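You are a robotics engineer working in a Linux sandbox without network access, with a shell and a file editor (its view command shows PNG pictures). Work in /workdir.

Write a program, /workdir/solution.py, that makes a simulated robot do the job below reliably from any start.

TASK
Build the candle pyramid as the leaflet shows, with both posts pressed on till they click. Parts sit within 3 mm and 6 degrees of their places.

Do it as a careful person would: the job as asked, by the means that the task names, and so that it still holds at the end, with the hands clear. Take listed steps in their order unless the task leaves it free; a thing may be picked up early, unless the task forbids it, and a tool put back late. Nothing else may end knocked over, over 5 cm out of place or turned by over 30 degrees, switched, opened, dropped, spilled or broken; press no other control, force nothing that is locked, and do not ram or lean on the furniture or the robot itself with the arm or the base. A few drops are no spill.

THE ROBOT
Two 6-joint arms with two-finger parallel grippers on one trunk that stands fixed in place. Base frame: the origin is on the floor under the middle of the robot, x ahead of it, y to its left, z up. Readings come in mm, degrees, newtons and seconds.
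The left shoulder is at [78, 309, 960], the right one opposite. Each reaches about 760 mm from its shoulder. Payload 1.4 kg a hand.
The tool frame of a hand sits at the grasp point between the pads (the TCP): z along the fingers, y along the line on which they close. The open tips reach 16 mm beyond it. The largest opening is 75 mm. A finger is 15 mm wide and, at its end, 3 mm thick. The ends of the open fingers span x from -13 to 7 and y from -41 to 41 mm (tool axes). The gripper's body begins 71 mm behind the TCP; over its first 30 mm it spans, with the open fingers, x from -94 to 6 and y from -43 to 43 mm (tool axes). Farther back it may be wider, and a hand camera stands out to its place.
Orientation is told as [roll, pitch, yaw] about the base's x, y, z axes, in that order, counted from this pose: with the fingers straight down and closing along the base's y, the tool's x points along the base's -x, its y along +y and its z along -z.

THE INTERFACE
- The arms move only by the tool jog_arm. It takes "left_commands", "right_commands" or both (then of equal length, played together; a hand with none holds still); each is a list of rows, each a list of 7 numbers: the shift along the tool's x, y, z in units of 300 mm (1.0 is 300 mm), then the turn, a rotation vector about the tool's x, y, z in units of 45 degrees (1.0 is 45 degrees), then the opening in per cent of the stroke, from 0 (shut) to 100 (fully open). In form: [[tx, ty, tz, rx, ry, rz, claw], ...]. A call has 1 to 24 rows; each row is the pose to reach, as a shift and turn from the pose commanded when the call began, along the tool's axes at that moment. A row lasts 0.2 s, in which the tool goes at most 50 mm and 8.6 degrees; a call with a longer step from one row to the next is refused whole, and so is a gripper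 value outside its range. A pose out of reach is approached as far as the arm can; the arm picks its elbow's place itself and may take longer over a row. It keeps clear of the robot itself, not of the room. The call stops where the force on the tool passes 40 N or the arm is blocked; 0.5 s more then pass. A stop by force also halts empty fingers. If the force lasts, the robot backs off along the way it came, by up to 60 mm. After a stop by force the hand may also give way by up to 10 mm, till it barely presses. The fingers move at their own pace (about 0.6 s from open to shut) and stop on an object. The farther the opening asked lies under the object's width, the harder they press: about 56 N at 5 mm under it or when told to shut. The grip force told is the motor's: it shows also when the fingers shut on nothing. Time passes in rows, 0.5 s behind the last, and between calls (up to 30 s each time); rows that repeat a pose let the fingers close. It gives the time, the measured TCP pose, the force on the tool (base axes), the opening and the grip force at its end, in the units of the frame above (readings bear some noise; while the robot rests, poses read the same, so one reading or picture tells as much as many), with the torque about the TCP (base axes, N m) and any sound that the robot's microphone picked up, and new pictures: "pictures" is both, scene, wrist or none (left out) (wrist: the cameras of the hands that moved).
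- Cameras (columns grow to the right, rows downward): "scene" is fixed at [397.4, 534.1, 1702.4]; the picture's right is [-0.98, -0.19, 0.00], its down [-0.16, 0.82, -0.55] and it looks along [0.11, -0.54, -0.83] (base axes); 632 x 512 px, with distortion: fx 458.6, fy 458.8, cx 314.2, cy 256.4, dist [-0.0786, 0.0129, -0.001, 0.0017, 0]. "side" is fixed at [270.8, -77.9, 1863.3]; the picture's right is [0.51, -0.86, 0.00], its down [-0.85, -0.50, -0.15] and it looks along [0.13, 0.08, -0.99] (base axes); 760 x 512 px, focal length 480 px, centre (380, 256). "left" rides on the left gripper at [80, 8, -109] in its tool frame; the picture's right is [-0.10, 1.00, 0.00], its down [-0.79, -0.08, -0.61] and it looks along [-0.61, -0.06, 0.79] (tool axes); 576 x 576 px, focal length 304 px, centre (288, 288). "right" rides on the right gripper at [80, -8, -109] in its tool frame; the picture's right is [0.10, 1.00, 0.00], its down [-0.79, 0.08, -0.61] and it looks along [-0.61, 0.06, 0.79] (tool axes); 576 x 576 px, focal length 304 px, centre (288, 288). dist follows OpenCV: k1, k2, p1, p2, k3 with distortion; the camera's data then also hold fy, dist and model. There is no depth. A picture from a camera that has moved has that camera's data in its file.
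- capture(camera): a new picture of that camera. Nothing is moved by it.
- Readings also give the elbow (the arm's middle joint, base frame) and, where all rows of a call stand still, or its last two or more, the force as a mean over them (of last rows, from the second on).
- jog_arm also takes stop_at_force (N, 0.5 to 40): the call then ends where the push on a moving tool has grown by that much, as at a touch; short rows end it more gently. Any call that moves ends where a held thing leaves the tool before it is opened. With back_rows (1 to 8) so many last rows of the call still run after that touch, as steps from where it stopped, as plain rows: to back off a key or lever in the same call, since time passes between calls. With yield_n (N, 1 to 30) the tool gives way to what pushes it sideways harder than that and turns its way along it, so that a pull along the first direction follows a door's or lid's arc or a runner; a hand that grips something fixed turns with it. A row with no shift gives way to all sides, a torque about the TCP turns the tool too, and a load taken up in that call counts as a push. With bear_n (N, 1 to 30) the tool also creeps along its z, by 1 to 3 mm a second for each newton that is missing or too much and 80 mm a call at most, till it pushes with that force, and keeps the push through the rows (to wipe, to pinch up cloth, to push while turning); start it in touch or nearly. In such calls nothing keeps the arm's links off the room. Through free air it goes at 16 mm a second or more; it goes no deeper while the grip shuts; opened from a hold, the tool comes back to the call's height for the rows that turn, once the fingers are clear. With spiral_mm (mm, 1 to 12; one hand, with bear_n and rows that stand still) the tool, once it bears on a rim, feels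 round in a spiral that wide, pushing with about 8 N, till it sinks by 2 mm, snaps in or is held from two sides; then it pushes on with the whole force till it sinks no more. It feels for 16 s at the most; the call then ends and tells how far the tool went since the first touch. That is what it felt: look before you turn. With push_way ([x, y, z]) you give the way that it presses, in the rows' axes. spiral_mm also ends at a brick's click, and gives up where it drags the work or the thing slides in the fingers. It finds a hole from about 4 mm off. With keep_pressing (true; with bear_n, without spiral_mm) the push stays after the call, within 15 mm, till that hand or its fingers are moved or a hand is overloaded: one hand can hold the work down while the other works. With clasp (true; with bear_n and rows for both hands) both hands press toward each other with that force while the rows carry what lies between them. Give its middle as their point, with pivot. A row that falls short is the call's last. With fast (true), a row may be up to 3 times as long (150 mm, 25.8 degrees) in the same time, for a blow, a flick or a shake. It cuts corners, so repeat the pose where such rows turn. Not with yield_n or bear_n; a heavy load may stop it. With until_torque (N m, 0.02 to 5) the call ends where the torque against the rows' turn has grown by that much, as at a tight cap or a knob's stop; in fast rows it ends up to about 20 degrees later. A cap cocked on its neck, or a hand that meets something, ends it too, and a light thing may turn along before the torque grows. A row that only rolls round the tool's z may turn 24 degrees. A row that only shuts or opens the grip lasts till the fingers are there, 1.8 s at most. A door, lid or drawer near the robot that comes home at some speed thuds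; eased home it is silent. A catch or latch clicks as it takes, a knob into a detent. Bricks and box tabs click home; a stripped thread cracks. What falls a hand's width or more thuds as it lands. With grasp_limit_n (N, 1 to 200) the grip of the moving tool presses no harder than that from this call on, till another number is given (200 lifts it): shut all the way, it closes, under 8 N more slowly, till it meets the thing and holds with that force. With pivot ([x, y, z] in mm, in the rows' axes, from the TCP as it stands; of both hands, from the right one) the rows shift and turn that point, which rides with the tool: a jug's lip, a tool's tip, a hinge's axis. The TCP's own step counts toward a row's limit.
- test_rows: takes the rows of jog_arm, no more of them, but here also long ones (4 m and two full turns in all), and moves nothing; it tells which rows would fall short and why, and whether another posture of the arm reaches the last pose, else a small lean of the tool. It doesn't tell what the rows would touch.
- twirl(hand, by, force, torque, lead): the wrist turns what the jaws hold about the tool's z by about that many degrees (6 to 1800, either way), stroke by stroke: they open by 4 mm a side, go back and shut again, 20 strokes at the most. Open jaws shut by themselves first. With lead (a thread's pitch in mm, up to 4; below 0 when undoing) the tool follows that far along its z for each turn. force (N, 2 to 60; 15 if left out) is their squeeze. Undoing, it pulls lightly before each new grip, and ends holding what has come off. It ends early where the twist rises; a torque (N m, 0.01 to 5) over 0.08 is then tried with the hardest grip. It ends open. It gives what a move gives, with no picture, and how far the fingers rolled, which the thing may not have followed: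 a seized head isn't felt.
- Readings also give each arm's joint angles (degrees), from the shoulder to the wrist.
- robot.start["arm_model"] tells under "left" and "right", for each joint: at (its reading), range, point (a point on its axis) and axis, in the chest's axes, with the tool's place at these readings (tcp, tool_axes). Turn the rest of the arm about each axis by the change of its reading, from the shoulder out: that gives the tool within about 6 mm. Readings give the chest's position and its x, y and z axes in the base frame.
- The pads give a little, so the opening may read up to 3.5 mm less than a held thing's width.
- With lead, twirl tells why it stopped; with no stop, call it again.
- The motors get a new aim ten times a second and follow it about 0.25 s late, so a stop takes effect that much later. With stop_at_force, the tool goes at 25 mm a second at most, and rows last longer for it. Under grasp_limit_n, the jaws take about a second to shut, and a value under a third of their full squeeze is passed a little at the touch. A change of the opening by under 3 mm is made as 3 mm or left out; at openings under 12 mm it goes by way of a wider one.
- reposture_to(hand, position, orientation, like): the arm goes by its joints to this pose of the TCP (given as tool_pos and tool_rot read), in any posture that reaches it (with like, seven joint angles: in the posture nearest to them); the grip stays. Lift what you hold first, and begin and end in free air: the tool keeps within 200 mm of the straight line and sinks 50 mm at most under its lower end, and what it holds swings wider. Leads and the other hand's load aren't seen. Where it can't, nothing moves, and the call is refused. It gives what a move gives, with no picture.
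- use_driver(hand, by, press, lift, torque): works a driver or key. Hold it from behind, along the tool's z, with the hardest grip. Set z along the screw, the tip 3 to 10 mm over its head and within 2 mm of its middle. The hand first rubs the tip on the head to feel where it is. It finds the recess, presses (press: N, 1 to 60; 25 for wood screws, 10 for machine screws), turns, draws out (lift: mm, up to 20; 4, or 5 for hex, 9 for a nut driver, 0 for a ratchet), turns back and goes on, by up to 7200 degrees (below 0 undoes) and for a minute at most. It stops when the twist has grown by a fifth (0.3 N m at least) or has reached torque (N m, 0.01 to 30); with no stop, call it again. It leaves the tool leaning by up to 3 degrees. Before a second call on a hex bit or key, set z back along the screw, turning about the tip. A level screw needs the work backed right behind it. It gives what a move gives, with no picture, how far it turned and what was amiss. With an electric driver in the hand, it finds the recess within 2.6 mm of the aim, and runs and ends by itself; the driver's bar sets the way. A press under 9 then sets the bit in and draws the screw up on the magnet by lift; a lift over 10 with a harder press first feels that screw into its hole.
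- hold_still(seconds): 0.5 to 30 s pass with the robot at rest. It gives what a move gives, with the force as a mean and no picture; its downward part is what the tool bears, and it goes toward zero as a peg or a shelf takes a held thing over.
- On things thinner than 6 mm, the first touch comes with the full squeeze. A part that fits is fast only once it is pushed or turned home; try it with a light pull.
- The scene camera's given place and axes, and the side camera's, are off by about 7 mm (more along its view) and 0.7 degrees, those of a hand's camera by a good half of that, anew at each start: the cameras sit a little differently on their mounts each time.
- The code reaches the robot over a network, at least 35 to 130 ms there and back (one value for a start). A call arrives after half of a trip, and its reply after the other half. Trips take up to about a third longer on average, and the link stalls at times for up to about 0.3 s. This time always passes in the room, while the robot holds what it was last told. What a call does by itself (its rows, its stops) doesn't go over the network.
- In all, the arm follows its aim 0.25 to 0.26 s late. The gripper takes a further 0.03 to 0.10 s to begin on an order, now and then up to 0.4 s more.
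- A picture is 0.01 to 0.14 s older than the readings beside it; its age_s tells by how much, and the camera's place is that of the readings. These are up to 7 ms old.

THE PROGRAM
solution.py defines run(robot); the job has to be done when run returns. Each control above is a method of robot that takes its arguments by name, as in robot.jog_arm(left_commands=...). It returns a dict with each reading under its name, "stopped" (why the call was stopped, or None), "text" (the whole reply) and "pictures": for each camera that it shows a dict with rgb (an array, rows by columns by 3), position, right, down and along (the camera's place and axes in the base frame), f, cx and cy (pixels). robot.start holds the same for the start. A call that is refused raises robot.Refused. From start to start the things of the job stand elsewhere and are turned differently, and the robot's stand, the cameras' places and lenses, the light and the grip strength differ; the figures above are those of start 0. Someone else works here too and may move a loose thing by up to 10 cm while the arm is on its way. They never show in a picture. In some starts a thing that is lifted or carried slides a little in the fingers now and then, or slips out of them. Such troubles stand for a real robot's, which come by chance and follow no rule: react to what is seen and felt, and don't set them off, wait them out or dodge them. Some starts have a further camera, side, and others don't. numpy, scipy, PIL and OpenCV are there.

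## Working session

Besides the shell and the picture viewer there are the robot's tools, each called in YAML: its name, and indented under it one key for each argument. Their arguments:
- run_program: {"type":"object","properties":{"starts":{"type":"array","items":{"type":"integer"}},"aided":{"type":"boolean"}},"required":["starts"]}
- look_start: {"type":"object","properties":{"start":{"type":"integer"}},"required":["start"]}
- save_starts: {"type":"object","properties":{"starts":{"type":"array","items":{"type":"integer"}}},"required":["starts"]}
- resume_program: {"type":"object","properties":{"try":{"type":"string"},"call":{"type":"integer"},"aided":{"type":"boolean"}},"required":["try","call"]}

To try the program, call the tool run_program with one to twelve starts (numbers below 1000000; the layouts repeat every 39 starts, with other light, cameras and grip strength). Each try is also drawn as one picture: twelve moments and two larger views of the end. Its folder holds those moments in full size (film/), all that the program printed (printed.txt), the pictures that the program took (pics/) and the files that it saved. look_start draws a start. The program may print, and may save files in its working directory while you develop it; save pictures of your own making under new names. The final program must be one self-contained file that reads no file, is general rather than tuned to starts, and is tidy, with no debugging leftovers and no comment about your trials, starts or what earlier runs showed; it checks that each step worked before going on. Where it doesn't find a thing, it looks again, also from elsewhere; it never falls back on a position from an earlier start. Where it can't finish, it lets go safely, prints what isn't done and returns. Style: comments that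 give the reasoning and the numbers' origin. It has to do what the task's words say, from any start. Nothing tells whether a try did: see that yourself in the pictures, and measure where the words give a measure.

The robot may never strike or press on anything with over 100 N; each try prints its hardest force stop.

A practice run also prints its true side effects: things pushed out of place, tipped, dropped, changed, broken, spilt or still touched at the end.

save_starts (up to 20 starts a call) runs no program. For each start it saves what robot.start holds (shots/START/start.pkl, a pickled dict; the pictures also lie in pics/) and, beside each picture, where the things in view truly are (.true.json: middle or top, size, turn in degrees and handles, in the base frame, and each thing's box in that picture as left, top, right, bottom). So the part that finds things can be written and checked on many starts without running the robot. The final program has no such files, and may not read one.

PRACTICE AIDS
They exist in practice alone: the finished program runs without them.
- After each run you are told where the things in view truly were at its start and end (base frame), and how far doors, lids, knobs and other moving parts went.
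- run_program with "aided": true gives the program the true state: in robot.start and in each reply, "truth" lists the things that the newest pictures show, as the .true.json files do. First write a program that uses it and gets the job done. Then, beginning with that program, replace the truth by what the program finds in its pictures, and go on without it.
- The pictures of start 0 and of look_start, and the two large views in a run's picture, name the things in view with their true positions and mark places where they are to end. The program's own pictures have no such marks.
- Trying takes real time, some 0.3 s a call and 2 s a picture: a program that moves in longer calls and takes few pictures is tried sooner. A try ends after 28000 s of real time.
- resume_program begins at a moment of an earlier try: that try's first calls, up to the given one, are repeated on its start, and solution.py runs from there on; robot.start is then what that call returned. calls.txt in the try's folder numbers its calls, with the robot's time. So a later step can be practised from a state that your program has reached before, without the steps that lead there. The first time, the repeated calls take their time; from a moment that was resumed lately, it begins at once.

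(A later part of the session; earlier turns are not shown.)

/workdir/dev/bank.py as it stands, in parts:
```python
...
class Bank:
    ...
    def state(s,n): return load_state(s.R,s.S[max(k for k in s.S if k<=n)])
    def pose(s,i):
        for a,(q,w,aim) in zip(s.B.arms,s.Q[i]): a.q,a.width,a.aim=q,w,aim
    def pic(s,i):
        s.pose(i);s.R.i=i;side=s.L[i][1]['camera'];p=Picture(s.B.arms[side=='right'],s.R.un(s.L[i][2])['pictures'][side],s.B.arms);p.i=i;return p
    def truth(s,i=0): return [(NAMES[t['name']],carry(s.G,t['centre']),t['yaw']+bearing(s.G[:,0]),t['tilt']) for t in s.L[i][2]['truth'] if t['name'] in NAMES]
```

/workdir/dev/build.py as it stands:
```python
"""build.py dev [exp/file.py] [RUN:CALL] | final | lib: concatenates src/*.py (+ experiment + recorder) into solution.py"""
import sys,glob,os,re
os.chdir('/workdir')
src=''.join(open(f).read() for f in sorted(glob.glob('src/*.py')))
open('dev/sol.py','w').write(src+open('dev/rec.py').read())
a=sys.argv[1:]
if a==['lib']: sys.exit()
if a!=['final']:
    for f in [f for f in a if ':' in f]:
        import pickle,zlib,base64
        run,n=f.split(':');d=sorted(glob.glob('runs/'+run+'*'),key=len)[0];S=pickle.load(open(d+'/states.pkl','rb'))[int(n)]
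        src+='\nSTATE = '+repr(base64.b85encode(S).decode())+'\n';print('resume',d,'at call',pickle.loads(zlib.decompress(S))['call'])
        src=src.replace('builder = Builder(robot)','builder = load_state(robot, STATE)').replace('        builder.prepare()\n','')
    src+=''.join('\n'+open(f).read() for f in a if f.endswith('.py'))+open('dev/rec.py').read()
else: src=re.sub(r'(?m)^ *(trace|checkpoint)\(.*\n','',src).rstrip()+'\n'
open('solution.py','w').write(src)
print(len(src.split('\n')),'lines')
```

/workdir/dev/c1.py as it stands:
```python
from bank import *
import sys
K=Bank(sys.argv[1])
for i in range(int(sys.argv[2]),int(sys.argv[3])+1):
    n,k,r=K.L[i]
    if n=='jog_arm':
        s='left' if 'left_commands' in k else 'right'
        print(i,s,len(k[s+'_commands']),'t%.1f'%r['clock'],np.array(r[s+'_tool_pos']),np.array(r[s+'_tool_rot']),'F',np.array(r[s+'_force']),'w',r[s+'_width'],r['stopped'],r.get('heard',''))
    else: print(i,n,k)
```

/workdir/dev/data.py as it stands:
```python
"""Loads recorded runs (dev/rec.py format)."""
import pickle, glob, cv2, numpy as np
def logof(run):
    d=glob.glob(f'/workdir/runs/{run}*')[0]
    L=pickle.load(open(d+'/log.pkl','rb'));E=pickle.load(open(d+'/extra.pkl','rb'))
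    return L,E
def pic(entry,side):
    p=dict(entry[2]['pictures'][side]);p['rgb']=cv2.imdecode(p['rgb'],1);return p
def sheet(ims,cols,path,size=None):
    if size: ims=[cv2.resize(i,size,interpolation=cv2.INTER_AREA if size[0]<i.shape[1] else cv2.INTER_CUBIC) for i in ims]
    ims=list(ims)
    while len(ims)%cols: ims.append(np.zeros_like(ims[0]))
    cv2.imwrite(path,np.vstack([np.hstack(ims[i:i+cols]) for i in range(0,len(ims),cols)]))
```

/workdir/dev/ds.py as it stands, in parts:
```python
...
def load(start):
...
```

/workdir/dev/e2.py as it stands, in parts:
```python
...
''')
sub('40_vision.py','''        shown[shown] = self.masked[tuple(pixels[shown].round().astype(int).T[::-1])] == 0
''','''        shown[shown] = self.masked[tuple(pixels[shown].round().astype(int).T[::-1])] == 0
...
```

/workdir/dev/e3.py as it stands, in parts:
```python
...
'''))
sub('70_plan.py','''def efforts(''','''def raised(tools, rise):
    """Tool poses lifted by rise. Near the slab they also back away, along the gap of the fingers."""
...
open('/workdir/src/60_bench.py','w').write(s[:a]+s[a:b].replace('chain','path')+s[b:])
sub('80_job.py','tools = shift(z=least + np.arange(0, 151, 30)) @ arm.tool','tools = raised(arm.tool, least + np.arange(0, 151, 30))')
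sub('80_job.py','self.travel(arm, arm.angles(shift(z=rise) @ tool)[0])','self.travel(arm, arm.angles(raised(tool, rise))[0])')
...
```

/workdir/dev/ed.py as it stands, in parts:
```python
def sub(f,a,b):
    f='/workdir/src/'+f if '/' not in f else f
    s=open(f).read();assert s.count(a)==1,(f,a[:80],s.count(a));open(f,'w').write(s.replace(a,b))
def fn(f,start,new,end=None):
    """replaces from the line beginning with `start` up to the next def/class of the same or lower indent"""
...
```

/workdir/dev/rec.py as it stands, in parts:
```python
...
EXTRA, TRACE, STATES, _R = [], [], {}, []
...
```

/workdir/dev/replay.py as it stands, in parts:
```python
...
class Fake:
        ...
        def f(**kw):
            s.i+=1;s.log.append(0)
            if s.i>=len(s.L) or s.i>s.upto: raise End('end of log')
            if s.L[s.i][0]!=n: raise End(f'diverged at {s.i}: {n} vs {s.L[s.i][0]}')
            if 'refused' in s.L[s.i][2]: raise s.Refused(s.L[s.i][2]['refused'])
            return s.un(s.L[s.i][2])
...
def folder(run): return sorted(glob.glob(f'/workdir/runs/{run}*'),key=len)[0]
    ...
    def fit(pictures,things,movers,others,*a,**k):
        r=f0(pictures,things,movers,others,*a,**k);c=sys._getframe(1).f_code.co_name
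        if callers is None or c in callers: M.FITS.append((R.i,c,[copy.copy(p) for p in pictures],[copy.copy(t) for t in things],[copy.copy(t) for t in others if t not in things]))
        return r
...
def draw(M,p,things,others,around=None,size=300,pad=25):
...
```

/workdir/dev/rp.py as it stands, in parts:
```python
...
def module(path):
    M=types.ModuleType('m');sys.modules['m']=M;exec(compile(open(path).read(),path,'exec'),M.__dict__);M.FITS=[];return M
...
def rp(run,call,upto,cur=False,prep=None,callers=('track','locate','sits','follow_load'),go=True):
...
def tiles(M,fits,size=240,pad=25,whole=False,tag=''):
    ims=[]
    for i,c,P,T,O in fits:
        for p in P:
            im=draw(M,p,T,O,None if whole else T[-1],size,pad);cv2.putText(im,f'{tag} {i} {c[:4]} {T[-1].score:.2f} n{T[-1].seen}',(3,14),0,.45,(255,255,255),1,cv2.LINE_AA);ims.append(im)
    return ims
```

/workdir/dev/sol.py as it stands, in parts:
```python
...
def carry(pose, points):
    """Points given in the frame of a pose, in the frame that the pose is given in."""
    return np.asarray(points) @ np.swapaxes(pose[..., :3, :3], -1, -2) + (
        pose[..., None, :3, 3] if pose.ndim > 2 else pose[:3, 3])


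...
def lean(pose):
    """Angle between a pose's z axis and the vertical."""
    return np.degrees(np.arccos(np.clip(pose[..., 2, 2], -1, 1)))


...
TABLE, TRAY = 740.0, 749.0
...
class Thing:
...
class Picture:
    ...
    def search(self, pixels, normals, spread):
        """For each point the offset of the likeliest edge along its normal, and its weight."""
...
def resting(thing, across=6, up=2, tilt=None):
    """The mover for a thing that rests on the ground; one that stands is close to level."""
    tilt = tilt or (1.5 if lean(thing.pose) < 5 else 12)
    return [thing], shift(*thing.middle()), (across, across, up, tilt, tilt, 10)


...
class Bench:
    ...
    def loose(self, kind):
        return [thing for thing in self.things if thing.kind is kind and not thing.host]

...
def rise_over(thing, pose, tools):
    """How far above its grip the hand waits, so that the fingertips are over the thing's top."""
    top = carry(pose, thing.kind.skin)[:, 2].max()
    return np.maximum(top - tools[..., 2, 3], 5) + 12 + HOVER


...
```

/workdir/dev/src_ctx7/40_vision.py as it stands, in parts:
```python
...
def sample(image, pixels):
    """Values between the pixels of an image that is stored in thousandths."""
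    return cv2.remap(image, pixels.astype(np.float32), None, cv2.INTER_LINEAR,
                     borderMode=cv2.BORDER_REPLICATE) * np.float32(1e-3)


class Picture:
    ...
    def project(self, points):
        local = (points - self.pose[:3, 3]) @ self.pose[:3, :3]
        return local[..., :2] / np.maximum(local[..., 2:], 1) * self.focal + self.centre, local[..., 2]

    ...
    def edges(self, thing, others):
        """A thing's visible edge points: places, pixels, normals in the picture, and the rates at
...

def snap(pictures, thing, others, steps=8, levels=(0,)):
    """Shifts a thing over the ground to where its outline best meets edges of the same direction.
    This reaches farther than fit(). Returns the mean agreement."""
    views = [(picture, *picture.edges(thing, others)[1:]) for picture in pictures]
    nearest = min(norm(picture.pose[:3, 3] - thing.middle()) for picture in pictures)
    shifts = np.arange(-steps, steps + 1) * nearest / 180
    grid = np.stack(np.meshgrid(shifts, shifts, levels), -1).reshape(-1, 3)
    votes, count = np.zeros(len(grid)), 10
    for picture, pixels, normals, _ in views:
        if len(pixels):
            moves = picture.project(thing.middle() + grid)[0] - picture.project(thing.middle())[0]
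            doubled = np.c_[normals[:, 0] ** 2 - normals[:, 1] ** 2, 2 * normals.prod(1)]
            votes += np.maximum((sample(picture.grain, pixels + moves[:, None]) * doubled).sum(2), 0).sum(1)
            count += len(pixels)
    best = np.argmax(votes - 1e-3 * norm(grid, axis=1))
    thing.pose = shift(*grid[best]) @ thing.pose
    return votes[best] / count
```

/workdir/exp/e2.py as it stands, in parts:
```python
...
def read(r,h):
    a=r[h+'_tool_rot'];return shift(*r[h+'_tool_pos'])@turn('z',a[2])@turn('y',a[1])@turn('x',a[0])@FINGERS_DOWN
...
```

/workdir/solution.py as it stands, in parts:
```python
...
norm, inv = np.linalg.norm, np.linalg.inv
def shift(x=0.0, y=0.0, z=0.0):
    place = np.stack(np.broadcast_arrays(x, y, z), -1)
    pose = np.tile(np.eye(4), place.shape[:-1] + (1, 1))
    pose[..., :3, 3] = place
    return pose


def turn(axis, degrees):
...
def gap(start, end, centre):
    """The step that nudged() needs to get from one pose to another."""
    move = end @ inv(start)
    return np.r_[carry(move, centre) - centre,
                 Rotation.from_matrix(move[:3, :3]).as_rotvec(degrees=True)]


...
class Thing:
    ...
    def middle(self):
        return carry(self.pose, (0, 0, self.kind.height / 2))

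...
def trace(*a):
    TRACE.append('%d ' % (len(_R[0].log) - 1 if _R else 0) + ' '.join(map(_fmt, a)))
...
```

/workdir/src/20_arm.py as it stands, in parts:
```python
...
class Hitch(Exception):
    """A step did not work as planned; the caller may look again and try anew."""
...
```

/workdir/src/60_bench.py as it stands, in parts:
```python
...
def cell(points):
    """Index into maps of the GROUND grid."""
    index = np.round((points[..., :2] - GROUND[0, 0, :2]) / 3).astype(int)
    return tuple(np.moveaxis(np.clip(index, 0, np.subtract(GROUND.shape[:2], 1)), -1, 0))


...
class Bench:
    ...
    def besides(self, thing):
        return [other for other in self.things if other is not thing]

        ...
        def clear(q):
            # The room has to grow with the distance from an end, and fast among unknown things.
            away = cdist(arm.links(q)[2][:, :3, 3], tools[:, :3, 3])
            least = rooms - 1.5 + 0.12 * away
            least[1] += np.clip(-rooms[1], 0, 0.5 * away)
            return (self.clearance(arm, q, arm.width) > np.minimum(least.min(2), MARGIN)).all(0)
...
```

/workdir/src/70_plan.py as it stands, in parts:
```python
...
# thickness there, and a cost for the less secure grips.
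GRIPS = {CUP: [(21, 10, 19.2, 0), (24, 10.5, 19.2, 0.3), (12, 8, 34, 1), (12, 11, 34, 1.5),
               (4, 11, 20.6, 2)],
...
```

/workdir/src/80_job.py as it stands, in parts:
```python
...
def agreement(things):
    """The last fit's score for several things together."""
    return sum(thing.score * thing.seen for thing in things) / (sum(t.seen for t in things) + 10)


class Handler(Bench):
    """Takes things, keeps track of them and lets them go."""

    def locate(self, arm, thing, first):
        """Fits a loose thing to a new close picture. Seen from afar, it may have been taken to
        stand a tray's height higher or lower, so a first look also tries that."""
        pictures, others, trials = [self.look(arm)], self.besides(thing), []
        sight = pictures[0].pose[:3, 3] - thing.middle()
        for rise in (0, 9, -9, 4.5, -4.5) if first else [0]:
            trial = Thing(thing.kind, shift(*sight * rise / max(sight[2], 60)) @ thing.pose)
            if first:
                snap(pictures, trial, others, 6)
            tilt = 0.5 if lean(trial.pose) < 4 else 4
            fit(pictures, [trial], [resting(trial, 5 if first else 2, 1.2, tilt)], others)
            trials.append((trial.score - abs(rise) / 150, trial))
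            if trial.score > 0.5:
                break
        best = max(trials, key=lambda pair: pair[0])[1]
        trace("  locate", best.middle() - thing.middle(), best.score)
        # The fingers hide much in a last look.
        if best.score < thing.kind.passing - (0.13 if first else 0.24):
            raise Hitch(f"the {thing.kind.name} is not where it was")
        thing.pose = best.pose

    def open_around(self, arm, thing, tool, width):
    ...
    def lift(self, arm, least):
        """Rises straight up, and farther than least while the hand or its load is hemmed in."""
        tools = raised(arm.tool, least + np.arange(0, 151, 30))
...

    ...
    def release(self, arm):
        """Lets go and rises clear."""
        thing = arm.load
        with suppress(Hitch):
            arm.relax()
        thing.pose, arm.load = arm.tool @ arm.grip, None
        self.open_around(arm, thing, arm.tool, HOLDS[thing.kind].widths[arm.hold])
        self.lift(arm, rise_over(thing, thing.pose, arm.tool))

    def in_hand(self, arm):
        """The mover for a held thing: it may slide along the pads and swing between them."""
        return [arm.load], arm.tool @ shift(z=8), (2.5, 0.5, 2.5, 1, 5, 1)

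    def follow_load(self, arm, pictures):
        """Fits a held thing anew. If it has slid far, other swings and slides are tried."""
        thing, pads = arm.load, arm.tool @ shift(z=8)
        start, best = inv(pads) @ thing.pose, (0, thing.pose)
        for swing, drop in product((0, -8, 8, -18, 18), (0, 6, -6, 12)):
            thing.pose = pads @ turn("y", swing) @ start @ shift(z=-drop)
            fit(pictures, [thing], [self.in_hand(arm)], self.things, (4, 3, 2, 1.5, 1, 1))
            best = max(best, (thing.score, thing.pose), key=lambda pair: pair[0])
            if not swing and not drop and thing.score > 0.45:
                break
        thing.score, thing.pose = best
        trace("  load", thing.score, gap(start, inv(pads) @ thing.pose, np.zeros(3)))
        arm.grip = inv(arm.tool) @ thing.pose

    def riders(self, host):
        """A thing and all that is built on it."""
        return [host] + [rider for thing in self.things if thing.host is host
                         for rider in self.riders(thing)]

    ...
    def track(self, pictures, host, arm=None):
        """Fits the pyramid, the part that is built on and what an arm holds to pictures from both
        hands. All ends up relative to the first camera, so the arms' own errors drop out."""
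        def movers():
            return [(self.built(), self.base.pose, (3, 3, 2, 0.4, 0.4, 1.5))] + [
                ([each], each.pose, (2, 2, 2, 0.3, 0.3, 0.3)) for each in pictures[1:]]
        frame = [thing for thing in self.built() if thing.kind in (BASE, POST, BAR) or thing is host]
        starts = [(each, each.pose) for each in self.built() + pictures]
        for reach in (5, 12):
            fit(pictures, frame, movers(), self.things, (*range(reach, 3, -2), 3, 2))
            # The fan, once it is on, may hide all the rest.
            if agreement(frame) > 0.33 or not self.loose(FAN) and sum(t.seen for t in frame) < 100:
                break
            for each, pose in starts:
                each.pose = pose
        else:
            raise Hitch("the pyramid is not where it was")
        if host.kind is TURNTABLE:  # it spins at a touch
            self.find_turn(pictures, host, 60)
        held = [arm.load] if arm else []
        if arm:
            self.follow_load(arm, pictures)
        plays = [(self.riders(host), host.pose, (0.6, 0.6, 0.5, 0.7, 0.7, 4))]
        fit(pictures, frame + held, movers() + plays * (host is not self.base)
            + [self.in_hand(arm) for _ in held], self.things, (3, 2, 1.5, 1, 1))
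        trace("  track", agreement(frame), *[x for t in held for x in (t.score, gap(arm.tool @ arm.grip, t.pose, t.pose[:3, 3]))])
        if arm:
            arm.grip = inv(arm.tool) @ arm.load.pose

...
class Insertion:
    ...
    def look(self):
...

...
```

View /workdir/v/x.png

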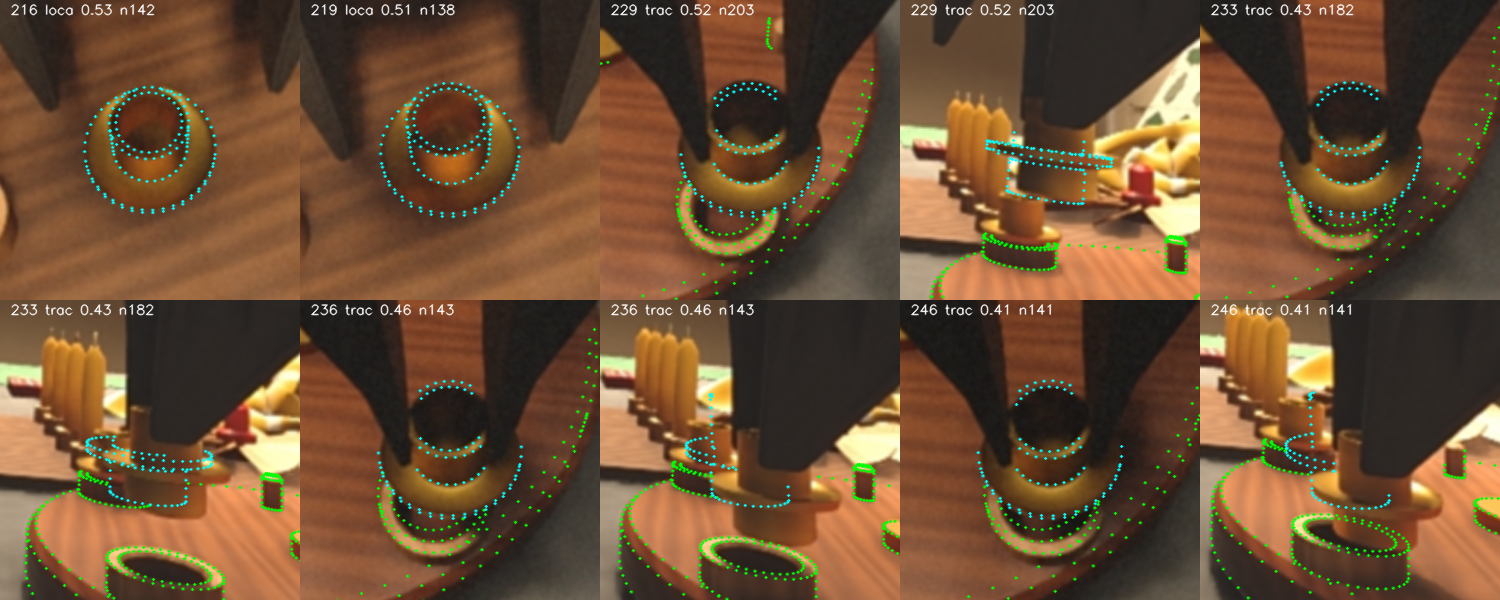

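```bash
cd /workdir/dev; cat replay.py | head -60; python - <<'E'
from ed import *
fn('40_vision.py','def snap(','''def snap(pictures, thing, others, steps=8, levels=(0,), plane=np.eye(4)):
    """Shifts a thing over the ground, or another plane, to where its outline best meets edges of
    the same direction. This reaches farther than fit(). Returns the mean agreement."""
    views = [(picture, *picture.edges(thing, others)[1:]) for picture in pictures]
    nearest = min(norm(picture.pose[:3, 3] - thing.middle()) for picture in pictures)
    shifts = np.arange(-steps, steps + 1) * nearest / 180
    grid = np.stack(np.meshgrid(shifts, shifts, levels), -1).reshape(-1, 3) @ plane[:3, :3].T
    votes, count = np.zeros(len(grid)), 10
    for picture, pixels, normals, _ in views:
        if len(pixels):
            moves = picture.project(thing.middle() + grid)[0] - picture.project(thing.middle())[0]
            doubled = np.c_[normals[:, 0] ** 2 - normals[:, 1] ** 2, 2 * normals.prod(1)]
            alike = (sample(picture.grain, pixels + moves[:, None]) * doubled).sum(2)
            votes, count = votes + np.maximum(alike, 0).sum(1), count + len(pixels)
    best = np.argmax(votes - 1e-3 * norm(grid, axis=1))
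    thing.pose = shift(*grid[best]) @ thing.pose
    return votes[best] / count
''')
fn('80_job.py','    def follow_load(','''    def follow_load(self, arm, pictures):
        """Fits a held thing anew. Unless it is plainly where it was, slides of up to 12 mm along
        the pads are tried, and then swings between them; a small change is the likelier one."""
        thing, pads = arm.load, arm.tool @ shift(z=8)
        start, trials = inv(pads) @ thing.pose, []
        for swing in (0, 0, -8, 8, -18, 18):
            thing.pose = pads @ turn("y", swing) @ start
            if trials:
                snap(pictures, thing, self.things, 16, plane=pads @ turn("x", 90))
            fit(pictures, [thing], [self.in_hand(arm)], self.things, (4, 3, 2, 1.5, 1, 1))
            change = norm(gap(start, inv(pads) @ thing.pose, np.zeros(3)))
            trials.append((thing.score - change / 150 / len(pictures) ** 2, thing.score, thing.pose))
            if trials[-1][0] > (0.56 if len(trials) < len(pictures) else 0.48):
                break
        _, thing.score, thing.pose = max(trials, key=lambda trial: trial[0])
        trace("  load", thing.score, gap(start, inv(pads) @ thing.pose, np.zeros(3)), len(trials))
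        arm.grip = inv(arm.tool) @ thing.pose
''')
E
python build.py lib; cat > r13.py <<'E'
from rp import *
ims=[]
def prep(M):
    M.Handler.locate=OLD(M)
def OLD(M):
    O=module('/workdir/runs/034_start169/solution.py');sys.modules['m']=M
    return types.FunctionType(O.Handler.locate.__code__,M.__dict__)
M=rp('034_start169',211,304,cur=True,prep=prep)
print('\n'.join(t[:90] for t in M.TRACE if 'load' in t or 'track' in t));print(M.end)
for c in sorted({f[0] for f in M.FITS if f[1]=='track'})[:10]:
    F=[f for f in M.FITS if f[0]==c];ims+=tiles(M,F[-1:],size=300,pad=40)[1:]
sheet(ims,5,'../v/x.png')
E
python r13.py
```

```text
"""replay(run, path=None): runs a solution offline on a recorded log. Returns module namespace; FITS holds (call, caller, pictures, things, others)."""
import pickle,glob,cv2,numpy as np,sys,copy,traceback,types,os
from data import sheet
class End(BaseException): pass
def files(L,d):
    if not d: return {}
    C=[i for i,(n,k,r) in enumerate(L) if n=='capture' and k['camera']!='scene' and 'refused' not in r]
    F=sorted((f for f in glob.glob(d+'/pics/*.png') if f.endswith(('left.png','right.png')) and int(os.path.basename(f).split('_')[0])>0),key=lambda f:int(os.path.basename(f).split('_')[0]))
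    assert len(F)>=len(C),(len(F),len(C))
    M=dict(zip(C[::-1],F[::-1]));assert all(f.endswith(L[i][1]['camera']+'.png') for i,f in M.items());return M
class Fake:
    class Refused(Exception): pass
    def __init__(s,L,upto,dir=None,off=0):
        s.dir,s.off=dir,off;s.L=L;s.files=files(L,dir);s.i=0;s.upto=upto;s.start=s.un(L[0][2]);s.log=[0];s.hook=None
    def un(s,r):
        r=dict(r)
        if r.get('pictures'): r['pictures']={k:dict(v,rgb=cv2.imdecode(v['rgb'],1) if v['rgb'] is not None else np.ascontiguousarray(cv2.imread(s.files[s.i])[...,::-1])) for k,v in r['pictures'].items()}
        return r
    def __getattr__(s,n):
        def f(**kw):
            s.i+=1;s.log.append(0)
            if s.i>=len(s.L) or s.i>s.upto: raise End('end of log')
            if s.L[s.i][0]!=n: raise End(f'diverged at {s.i}: {n} vs {s.L[s.i][0]}')
            if 'refused' in s.L[s.i][2]: raise s.Refused(s.L[s.i][2]['refused'])
            return s.un(s.L[s.i][2])
        return f
def folder(run): return sorted(glob.glob(f'/workdir/runs/{run}*'),key=len)[0]
def replay(run,path=None,upto=1e9,prep=None,callers=('track','locate','seat','put_down')):
    d=folder(run);L=pickle.load(open(d+'/log.pkl','rb'));M=types.ModuleType('m')
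    path=path or (d+'/solution.py' if os.path.exists(d+'/solution.py') else '/workdir/solution.py')
    exec(compile(open(path).read(),path,'exec'),M.__dict__);M.L=L;M.R=R=Fake(L,upto);M.FITS=[];f0=M.fit
    M.save_state=lambda *a,**k:None
    def fit(pictures,things,movers,others,*a,**k):
        r=f0(pictures,things,movers,others,*a,**k);c=sys._getframe(1).f_code.co_name
        if callers is None or c in callers: M.FITS.append((R.i,c,[copy.copy(p) for p in pictures],[copy.copy(t) for t in things],[copy.copy(t) for t in others if t not in things]))
        return r
    M.fit=fit
    if prep: prep(M)
    try: M._run(R)
    except End as e: print(e)
    except Exception: print(traceback.format_exc()[-700:])
    return M
def draw(M,p,things,others,around=None,size=300,pad=25):
    im=np.ascontiguousarray((p.rgb if hasattr(p,'rgb') else np.clip((p.tone/1e3)**2-4,0,255).astype(np.uint8))[...,::-1]);uv=[p.edges(t,things+others)[1] for t in things]
    if around is None: lo,w=np.zeros(2),576
    else:
        u=p.project(M.carry(around.pose,around.kind.skin) if hasattr(around,'kind') else around)[0]
        lo,hi=u.min(0)-pad,u.max(0)+pad;w=(hi-lo).max();lo=(lo+hi)/2-w/2
    k=size/w;im=cv2.warpAffine(im,np.array([[k,0,-k*lo[0]],[0,k,-k*lo[1]]]),(size,size),flags=cv2.INTER_CUBIC)
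    for n,u in enumerate(uv):
        for x in np.clip((u-lo)*k,-99,3000): cv2.circle(im,(int(x[0]*8),int(x[1]*8)),7,(255,255,0) if n==len(uv)-1 else (0,255,0),-1,cv2.LINE_AA,3)
    return np.ascontiguousarray(im[::-1,::-1])
def show(M,fits,path='/workdir/v/x.png',cols=6,size=260,pad=25,whole=False,around=None):
    ims=[]
    for i,c,P,T,O in fits:
        for p in P:
            im=draw(M,p,T,O,None if whole else around(T) if around else T[-1],size,pad);cv2.putText(im,f'{i} {c[:4]} {T[-1].score:.2f}',(3,14),0,.45,(255,255,255),1,cv2.LINE_AA);ims.append(im)
    sheet(ims,cols,path)
229   load 0.50 [-2.9 0.0 6.2 -0.3 -1.0 -0.0] 2
229   track 0.65 0.59 [-1.8 -0.4 2.3 -0.2 1.1 -0.1]
233   load 0.56 [0.1 0.1 -0.3 -0.0 -0.1 -0.0] 1
233   track 0.64 0.58 [0.0 0.0 0.1 -0.0 -0.1 0.0]
236   load 0.59 [-0.1 -0.1 0.3 -0.0 0.4 0.0] 1
236   track 0.64 0.58 [-0.2 -0.0 0.2 -0.0 0.1 -0.0]
diverged at 240: capture vs jog_arm
```

```bash
cd /workdir/dev; python - <<'E'
from ed import *
fn('80_job.py','    def follow_load(','''    def follow_load(self, arm, pictures):
        """Fits a held thing anew. Unless it is plainly where it was, slides of up to 12 mm along
        the pads are tried, and then swings between them. A small change is the likelier one, the
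        more so with one picture, which tells the distance poorly."""
        thing, pads = arm.load, arm.tool @ shift(z=8)
        start, merits = inv(pads) @ thing.pose, {}
        for swing, enough in zip((0, 0, -8, 8, -18, 18), (0.56, *[0.48] * 5)):
            trial = Thing(thing.kind, pads @ turn("y", swing) @ start)
            if merits:
                snap(pictures, trial, self.besides(thing), 16, plane=pads @ turn("x", 90))
            fit(pictures, [trial], [in_hand(arm, trial)], self.besides(thing), (4, 3, 2, 1.5, 1, 1))
            change = norm(gap(start, inv(pads) @ trial.pose, np.zeros(3)))
            merits[trial] = trial.score - change / (600 if len(pictures) > 1 else 150)
            if max(merits.values()) > enough:
                break
        best = max(merits, key=merits.get)
        thing.pose, thing.score, arm.grip = best.pose, best.score, inv(arm.tool) @ best.pose
        trace("  load", thing.score, gap(start, inv(pads) @ thing.pose, np.zeros(3)), len(merits))
''')
fn('80_job.py','    def in_hand(','')
sub('80_job.py','''class Handler(Bench):''','''def in_hand(arm, thing):
    """The mover for a held thing: it may slide along the pads and swing between them."""
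    return [thing], arm.tool @ shift(z=8), (2.5, 0.5, 2.5, 1, 5, 1)


class Handler(Bench):''')
sub('80_job.py','[self.in_hand(arm) for _ in held]','[in_hand(arm, thing) for thing in held]')
sub('80_job.py','''        self.lift(arm, rise_over(thing, thing.pose, arm.tool))


''','''        self.lift(arm, rise_over(thing, thing.pose, arm.tool))

''')
fn('80_job.py','    def locate(','''    def locate(self, arm, thing, first):
        """Fits a loose thing to a new close picture. One picture tells the distance poorly, so a
        first look takes it from the ground, be that the table or a tray."""
        pictures, others, merits = [self.look(arm)], self.besides(thing), {}
        sight = pictures[0].pose[:3, 3] - thing.middle()
        foot = min(carry(thing.pose, [(0, 0, 0), *thing.kind.skin]), key=lambda point: point[2])
        for level in (TABLE, TRAY) if first and foot[2] < TRAY + 7 else [foot[2]]:
            way = sight * (level - foot[2]) / max(sight[2], 60)
            trial = Thing(thing.kind, shift(*way) @ thing.pose)
            if first:
                snap(pictures, trial, others, 6)
            tilt = 0.5 if lean(trial.pose) < 4 else 4
            fit(pictures, [trial], [resting(trial, 5 if first else 2, 0.7, tilt)], others)
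            merits[trial] = trial.score - abs(way[2]) / 100 + 0.07 * (level == self.floor[cell(foot)])
        best = max(merits, key=merits.get)
        trace("  locate", best.middle() - thing.middle(), best.score, best.middle()[2])
        # The fingers hide much in a last look.
        if best.score < thing.kind.passing - (0.13 if first else 0.24):
            raise Hitch(f"the {thing.kind.name} is not where it was")
        thing.pose = best.pose
''')
E
python build.py lib; cat > l1.py <<'E'
"""replays the first+second locate of each take with the current source; compares with the true height"""
from rp import *
import re
runs=sys.argv[1:]
HT={'cup':13.65}
for run in runs:
    tr=open(folder(run)+'/trace.txt').read().split('\n')
    S=sorted(pickle.load(open(folder(run)+'/states.pkl','rb')))
    from bank import Bank,NAMES
    import sol
    K=Bank(run);T=K.truth();out=[]
    for n in S:
        loc=[(int(l.split()[0]),l) for l in tr if '  locate' in l and n<int(l.split()[0])<min([m for m in S if m>n]+[1e9])][:2]
        pl=[l for l in tr if l.startswith(f'{n} plan')]
        if not pl or len(loc)<2: continue
        mid=np.array(re.search(r'\[(.*?)\]',pl[0]).group(1).split(),float)
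        B=K.B=K.state(n);thing=min(B.things,key=lambda t:sol.norm(t.middle()-mid)+99*(t.kind.name=='holder'))
        if any(a.load for a in B.arms): continue
        tt=min(T,key=lambda t:sol.norm(t[1][:2]-mid[:2])+99*(t[0] is not thing.kind));z0=thing.middle()[2];old=z0+sum(float(re.search(r'\[(.*?)\]',l).group(1).split()[2]) for _,l in loc);zs=[]
        for (i,l),first in zip(loc,(True,False)):
            B.look=lambda arm:K.pic(i);sol.TRACE.clear()
            try: B.locate(None,thing,first)
            except sol.Hitch: pass
            zs.append(sol.TRACE[-1].split()[-2])
        foot=min(sol.carry(thing.pose,[(0,0,0),*thing.kind.skin])[:,2])
        ref=tt[1][2] if sol.norm(tt[1][:2]-mid[:2])<15 else np.nan
        out.append('%s%s %.1f/%.1f/%.1f'%(thing.kind.name[:4],'*'*int(sol.lean(thing.pose)>10),z0-ref,old-ref,thing.middle()[2]-ref)+('' if float(zs[0])>.45 else '('+zs[0]+')'))
    print(run,' '.join(out))
E
python l1.py 034_start{158,162,169,172,174,178,180,193}
```

```text
034_start158 cup* 1.9/4.5/1.6(0.41) cup* 1.2/2.3/0.5(0.39) cup nan/nan/nan cup -9.5/-0.1/0.9(0.42) cup -0.9/6.6/1.0(0.42) turn 0.8/0.1/0.2 sing -0.1/-0.3/-0.3 sing 0.1/-0.7/-0.6 sing 0.0/-0.8/-0.7 cand 2.6/2.3/2.2 cand 2.2/1.9/1.9 cand 3.0/2.8/2.1 cand 1.3/-7.5/-6.9 post nan/nan/nan post nan/nan/nan bar 0.9/-0.0/0.0 spin -0.4/-0.5/-0.2 fan 2.2/1.1/1.0
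034_start162 cup* 0.6/0.1/0.1(0.34) cup* -0.1/-1.1/-0.6 cup nan/nan/nan(0.40) cup nan/nan/nan(0.38) cup -0.2/1.7/1.7 cup -0.4/1.3/1.4 turn 1.5/-0.8/-0.8 sing* -1.1/-1.6/-0.0 sing* nan/nan/nan sing -0.3/-0.6/-0.4 sing 0.2/-0.9/-0.7 cand 4.4/2.8/1.8 cand 3.5/2.9/1.9 cand 2.7/2.3/2.0 cand 3.4/3.1/2.1 post nan/nan/nan post nan/nan/nan bar 0.9/-0.3/-0.1 spin -0.1/0.5/0.5 fan 2.8/1.8/1.4
034_start169 cup* -0.6/0.2/0.3(0.34) cup* nan/nan/nan cup 0.7/1.2/1.1 cup 1.1/2.8/1.7 cup -3.2/4.6/1.6 turn 0.9/0.4/0.5 sing -0.3/-0.3/-0.2 sing -6.3/0.1/-0.4 sing -1.4/-0.8/-0.6 cand 3.9/3.6/2.3 cand 4.0/3.4/2.0(0.45) cand 3.0/3.4/2.3 cand 2.0/2.5/2.3 post nan/nan/nan post nan/nan/nan bar 1.1/0.3/0.6 spin -0.7/-0.7/-0.2 spin* nan/nan/nan spin* nan/nan/nan fan 3.4/2.2/1.6
034_start172 cup -3.6/5.3/1.5 cup 3.2/-5.5/0.5 cup 0.3/-1.4/-8.2 cup -2.5/-2.6/8.2 cup nan/nan/nan cup 1.4/3.0/8.3 turn 0.4/-0.6/-0.5
034_start174 cup* -0.7/-0.7/0.5 cup 0.1/1.6/1.5 cup -0.6/1.2/1.3 cup 0.2/1.8/1.7 turn 0.4/-2.3/-2.2 sing* -0.0/0.3/0.0 sing nan/nan/nan sing -0.0/-0.3/-0.3 sing -0.6/-0.7/-0.6 cand 3.2/4.5/2.7 cand 1.8/2.4/2.3 cand 3.1/3.0/2.0 cand 2.9/2.5/2.0 post nan/nan/nan post nan/nan/nan bar 0.4/1.1/1.1 spin -0.9/-0.8/-0.8 fan 2.2/0.5/0.6
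034_start178 cup* 0.6/0.3/0.5 cup 1.1/0.7/0.7 cup 0.4/1.6/1.3 cup -0.8/1.1/1.3 turn 0.6/-1.0/-0.9
034_start180 cup* 0.7/0.3/-0.0 cup nan/nan/nan cup 0.5/1.1/1.1 cup 1.1/2.7/2.0 cup -0.8/3.1/1.9(0.45) turn 0.5/0.2/0.2 sing* 0.0/0.9/0.8 sing* -0.6/-1.1/-0.6 sing* nan/nan/nan sing -0.6/-0.2/-0.2 cand 4.0/4.8/3.6 cand 4.0/-1.7/2.1 cand 3.9/3.8/2.6 cand 2.3/3.8/2.8 post nan/nan/nan post nan/nan/nan
034_start193 cup 1.6/2.1/2.0 cup 1.8/-0.2/-0.1 cup -0.1/-2.0/-0.9 cup 0.1/-2.5/-0.4 turn 1.4/1.1/1.0 sing -0.5/-2.8/-2.8 sing 0.3/-1.7/-1.7 sing 0.8/-2.4/-1.9 cand 2.0/1.3/1.4 cand 2.5/2.4/2.3 cand 2.6/1.6/1.7 cand 3.0/2.0/1.8 post nan/nan/nan post nan/nan/nan bar 0.6/-1.4/-1.2 spin -0.5/-2.7/-2.7 fan 2.4/-1.4/-1.4
```

```bash
cd /workdir/dev; cat > l2.py <<'E'
from rp import *
import re,sol
from bank import Bank
ims=[]
for run,sel in (('034_start172',None),('034_start158','candle')):
    tr=open(folder(run)+'/trace.txt').read().split('\n')
    S=sorted(pickle.load(open(folder(run)+'/states.pkl','rb')))
    K=Bank(run);T=K.truth();print([(t[1],t[3]) for t in T if t[0] is sol.CUP])
    for n in S:
        loc=[(int(l.split()[0]),l) for l in tr if '  locate' in l and n<int(l.split()[0])<min([m for m in S if m>n]+[1e9])][:2]
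        pl=[l for l in tr if l.startswith(f'{n} plan')]
        if not pl or len(loc)<2 or (sel or 'cup') not in pl[0]: continue
        mid=np.array(re.search(r'\[(.*?)\]',pl[0]).group(1).split(),float)
        B=K.B=K.state(n);thing=min(B.things,key=lambda t:sol.norm(t.middle()-mid)+99*(t.kind.name=='holder'))
        p=K.pic(loc[0][0]);sight=p.pose[:3,3]-thing.middle();foot=min(sol.carry(thing.pose,[(0,0,0),*thing.kind.skin]),key=lambda q:q[2]);o=B.besides(thing);row=[]
        for level in (740,749):
            t=sol.Thing(thing.kind,sol.shift(*sight*(level-foot[2])/sight[2])@thing.pose);sol.snap([p],t,o,6);sol.fit([p],[t],[sol.resting(t,5,.7,.5)],o);row.append((level,round(t.score,2),round(t.pose[2,3],1)))
            if not sel: im=draw(sol,p,[t],o,t,250,30);cv2.putText(im,f'{n} {level} {t.score:.2f}',(3,14),0,.45,(255,255,255),1);ims.append(im)
        print(n,mid,foot,B.floor[sol.cell(foot)],row)
sheet(ims,6,'../v/x.png')
E
python l2.py
```

```text
[(array([178.8, 353.9, 753. ]), 0), (array([223.9, 252.9, 762. ]), 0), (array([194. , 133.9, 762. ]), 0), (array([193.1,  61.9, 753. ]), 0)]
73 [223.7 252.7 758.4] [215.5 258.6 744.7] 749.0 [(740, np.float64(0.43), np.float64(740.4)), (749, np.float64(0.54), np.float64(749.4))]
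106 [192.8  63.4 756.2] [189.7  73.  742.3] 740.0 [(740, np.float64(0.53), np.float64(739.9)), (749, np.float64(0.44), np.float64(748.8))]
175 [193.5 134.2 762.3] [190.4 143.8 748.5] 740.0 [(740, np.float64(0.6), np.float64(740.1)), (749, np.float64(0.56), np.float64(748.7))]
210 [177.7 355.  750.5] [167.5 355.  736.8] 740.0 [(740, np.float64(0.55), np.float64(740.2)), (749, np.float64(0.72), np.float64(748.3))]
306 [176.   65.  756.4] [184.2  70.8 742.6] 740.0 [(740, np.float64(0.61), np.float64(740.4)), (749, np.float64(0.72), np.float64(748.7))]
541 [179.5 354.1 754.4] [182.6 344.5 740.6] 740.0 [(740, np.float64(0.6), np.float64(740.3)), (749, np.float64(0.75), np.float64(748.4))]
[(array([226.8, 304.4, 756. ]), 23), (array([300.1, 353. , 762. ]), 0), (array([228.2, 197.4, 756. ]), 54), (array([306.4, 229.9, 762. ]), 0)]
448 [344.4 293.9 788.6] [350.3 293.5 749.4] 749.0 [(740, np.float64(0.47), np.float64(740.4)), (749, np.float64(0.61), np.float64(749.2))]
482 [345.8 354.7 788.2] [341.  350.1 749.2] 749.0 [(740, np.float64(0.56), np.float64(740.2)), (749, np.float64(0.58), np.float64(749.0))]
516 [346.6 234.7 789. ] [342.5 230.2 749.8] 749.0 [(740, np.float64(0.39), np.float64(740.3)), (749, np.float64(0.57), np.float64(749.2))]
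553 [345.7 415.5 787.3] [345.6 408.7 748.3] 749.0 [(740, np.float64(0.53), np.float64(740.0)), (749, np.float64(0.34), np.float64(748.9))]
```

View /workdir/v/x.png

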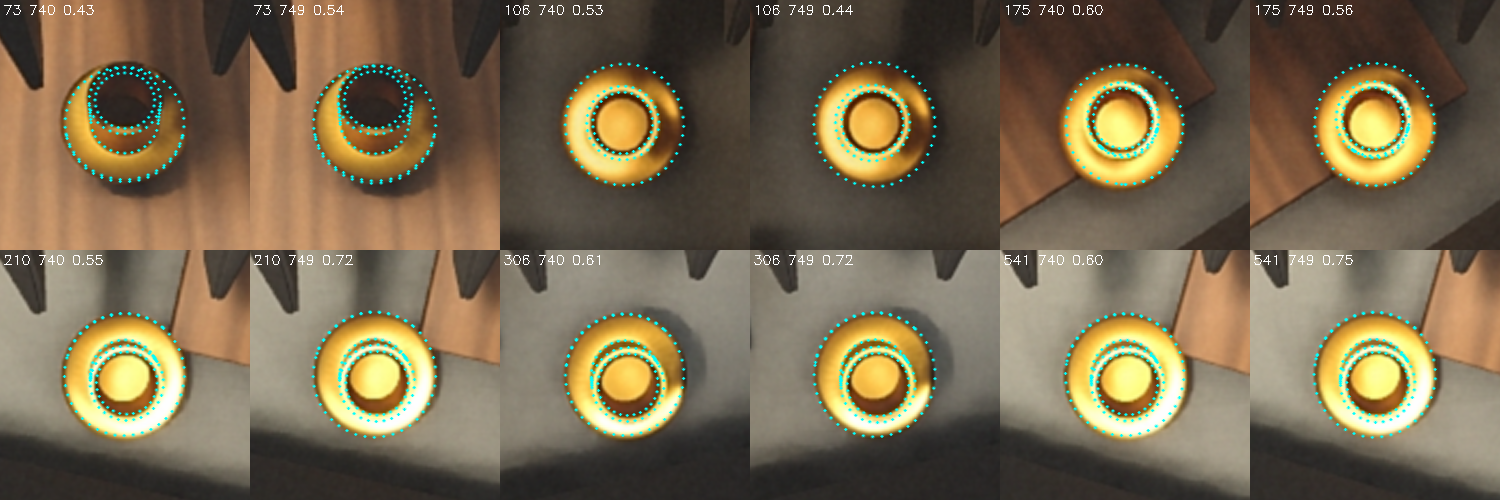

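```bash
cd /workdir/dev; python - <<'E'
from ed import *
sub('80_job.py','''        foot = min(carry(thing.pose, [(0, 0, 0), *thing.kind.skin]), key=lambda point: point[2])
''','''        skin = carry(thing.pose, [(0, 0, 0), *thing.kind.skin])
        foot = np.r_[skin[skin[:, 2] < skin[:, 2].min() + 1.6, :2].mean(0), skin[:, 2].min()]
''')
sub('80_job.py','trial.score - abs(way[2]) / 100 + 0.07 * (level','trial.score - abs(way[2]) / 50 + 0.2 * (level')
E
python build.py lib; cat > l3.py <<'E'
from rp import *
import sol
from bank import Bank
K=Bank('034_start158');B=K.B=K.state(553);thing=min(B.loose(sol.CANDLE),key=lambda t:sol.norm(t.middle()-(345.7,415.5,787.3)))
i=[c for c in K.caps if c>553][0];p=K.pic(i);o=B.besides(thing);ims=[draw(sol,p,[thing],o,thing,400,60)];sight=p.pose[:3,3]-thing.middle()
for level in (740,749):
    t=sol.Thing(thing.kind,sol.shift(*sight*(level-thing.pose[2,3])/sight[2])@thing.pose);sol.snap([p],t,o,6);ims.append(draw(sol,p,[t],o,thing,400,60));sol.fit([p],[t],[sol.resting(t,5,.7,.5)],o);print(t.middle(),t.score);ims.append(draw(sol,p,[t],o,thing,400,60))
print(K.truth()); sheet(ims,5,'../v/x.png')
E
python l3.py | cut -c1-1500| grep -o "^\[3.*\|array([^)]*)" | head -20
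```

```text
[345.  413.7 779. ] 0.5230568524064689
[341.8 412.6 787.9] 0.3552374199255189
array([226.8, 304.4, 756. ])
array([347.5, 413.7, 786. ])
array([300.1, 353. , 762. ])
array([347.1, 353.7, 786. ])
array([228.2, 197.4, 756. ])
array([346.8, 293.7, 786. ])
array([306.4, 229.9, 762. ])
array([346.4, 233.7, 786. ])
array([ 301.1, -148.1,  769. ])
array([ 243.5, -250.7,  775. ])
array([ 450.5, -245. ,  775. ])
array([ 454., -338.,  766.])
array([ 403.8, -206.7,  758. ])
array([ 498.3, -288.2,  839. ])
```

View /workdir/v/x.png

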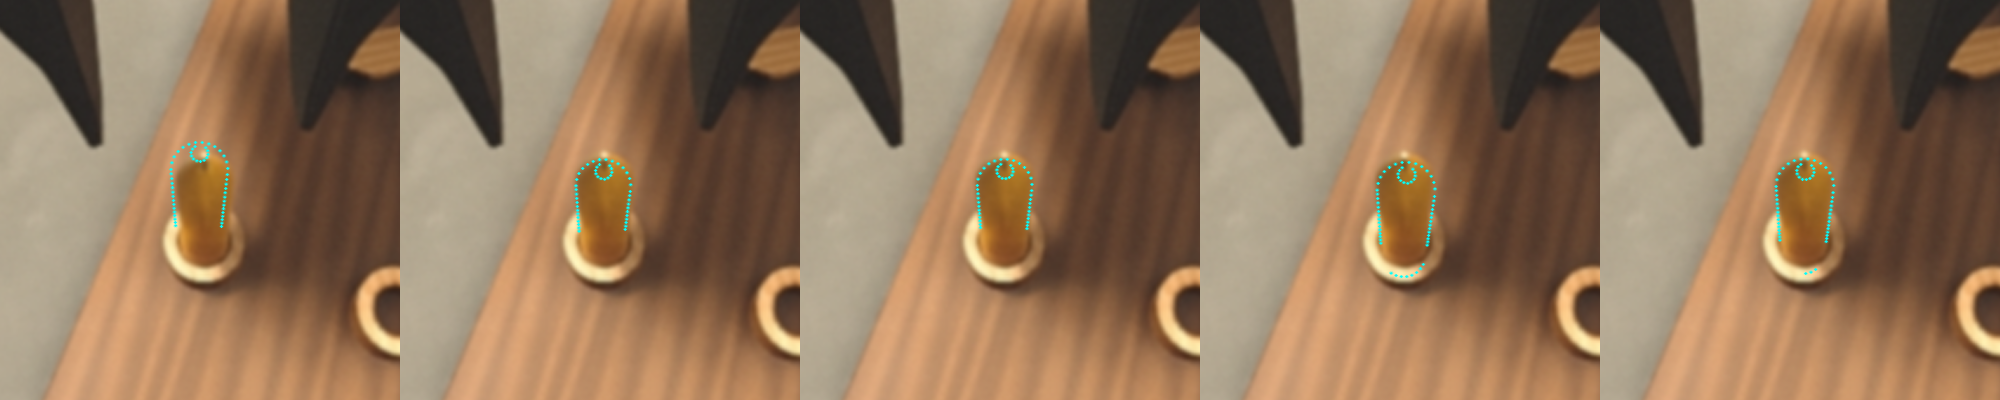

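```bash
cd /workdir/dev; python - <<'E'
from ed import *
sub('80_job.py','''        if best.score < thing.kind.passing - (0.13 if first else 0.24):''','''        if max(trial.score for trial in merits) < thing.kind.passing - (0.13 if first else 0.24):''')
sub('70_plan.py','[(21, 10, 19.2, 0), (24, 10.5, 19.2, 0.3),','[(22, 10, 19.2, 0), (24.5, 10.5, 19.2, 0.3),')
E
python build.py lib; python l1.py 034_start{158,172}; for r in 172 178; do grep -n -A14 "plan turntable" ../runs/034_start$r/trace.txt | head -24 | cut -c1-120; done; python c1.py 034_start178 252 264 | cut -c1-140
```

```text
034_start158 cup* 1.9/4.5/1.6(0.41) cup* 1.2/2.3/0.5(0.39) cup nan/nan/nan cup -9.5/-0.1/0.9(0.42) cup -0.9/6.6/1.0(0.42) turn 0.8/0.1/0.2 sing -0.1/-0.3/-0.3 sing 0.1/-0.7/-0.6 sing 0.0/-0.8/-0.7 cand 2.6/2.3/2.2 cand 2.2/1.9/1.9 cand 3.0/2.8/2.1 cand 1.3/-7.5/2.2(0.34) post nan/nan/nan post nan/nan/nan bar 0.9/-0.0/0.0 spin -0.4/-0.5/-0.2 fan 2.2/1.1/1.0
034_start172 cup -3.6/5.3/1.5 cup 3.2/-5.5/0.5 cup 0.3/-1.4/-0.1 cup -2.5/-2.6/0.9 cup nan/nan/nan cup 1.4/3.0/1.2 turn 0.4/-0.6/-0.5
211:574 plan turntable [221.1 -247.6 769.4] 0.07 0.02
212-574   right tilt 8.00 
213-580   locate [3.1 0.4 -0.6] 0.69
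214-583   locate [0.5 0.5 -0.4] 0.54
215-584   at [0.4 0.9 1.0 0.4 -0.2 -0.2]
216-585   width 16.80 17.60
217-586 HITCH the right arm stopped: the turntable has slipped out
218-631   turn 0.00 2.36
219-631   track 0.75
220-638   track 0.77
221-638   sits cup [0.9 -0.3 -0.6] 1.17 0.71 174
222-638   sits cup [0.5 0.4 -0.4] 0.68 0.68 281
223-638   sits cup [-0.1 -0.6 0.1] 0.82 0.71 139
224-638   sits cup [-0.5 0.2 -0.7] 0.31 0.64 252
225-638   stock turntable [2.4 -0.2 1.1] 0.74 1185
115:227 plan turntable [401.3 -246.7 769.6] 0.39 0.10
116-227   right tilt 16.00 
117-233   locate [0.6 0.4 -1.0] 0.57
118-236   locate [-0.5 -0.3 -0.6] 0.48
119-237   at [-0.8 -0.0 -0.8 0.0 0.2 -0.7]
120-238   width 17.00 17.60
121-241 HITCH the right arm stopped: the turntable has slipped out
122-285   turn 0.00 2.26
123-285   track 0.63
124-293   track 0.64
125-293   sits cup [0.5 0.7 -0.2] 1.06 0.63 207
126-293   sits cup [1.5 0.6 -0.7] 1.96 0.51 141
127-293   sits cup [1.0 0.3 -0.8] 2.03 0.60 284
128-293   sits cup [0.2 0.8 -0.9] 1.84 0.57 279
129-293   stock turntable [0.9 0.8 1.0] 0.08 1322
252 capture {'camera': 'left'}
253 left 12 t522.6 [456.8 174.7 984.2] [  1.8 -22.6   3.8] F [-6.   3.5 -3.7] w 45.6 None 
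254 capture {'camera': 'left'}
255 left 9 t525.2 [364.2 156.2 985.9] [ 2.2 -7.1  3.9] F [ 4.7 -1.5  2.2] w 45.6 None 
256 capture {'camera': 'left'}
257 left 18 t529.6 [260.3 164.1 986.9] [ -0.8   4.3 -53.4] F [ 5.8 -2.7  2.9] w 45.6 None 
258 capture {'camera': 'left'}
259 left 19 t534.2 [242.6 159.7 986. ] [2.1 2.4 7.4] F [ 4.2 -4.6  2.4] w 45.6 None 
260 capture {'camera': 'left'}
261 left 24 t539.9 [237.  335.3 986.5] [ -1.7   4.1 -45.7] F [ 4.3 -0.8  3. ] w 45.6 None 
262 left 1 t540.7 [237.  335.3 986.4] [ -1.7   4.1 -45.7] F [4.3 0.  2.8] w 45.6 None 
263 capture {'camera': 'left'}
264 left 20 t545.5 [268.6 311.9 985.8] [ 1.9  3.  19.5] F [-5.9 -1.5 -3.7] w 45.6 None 
```

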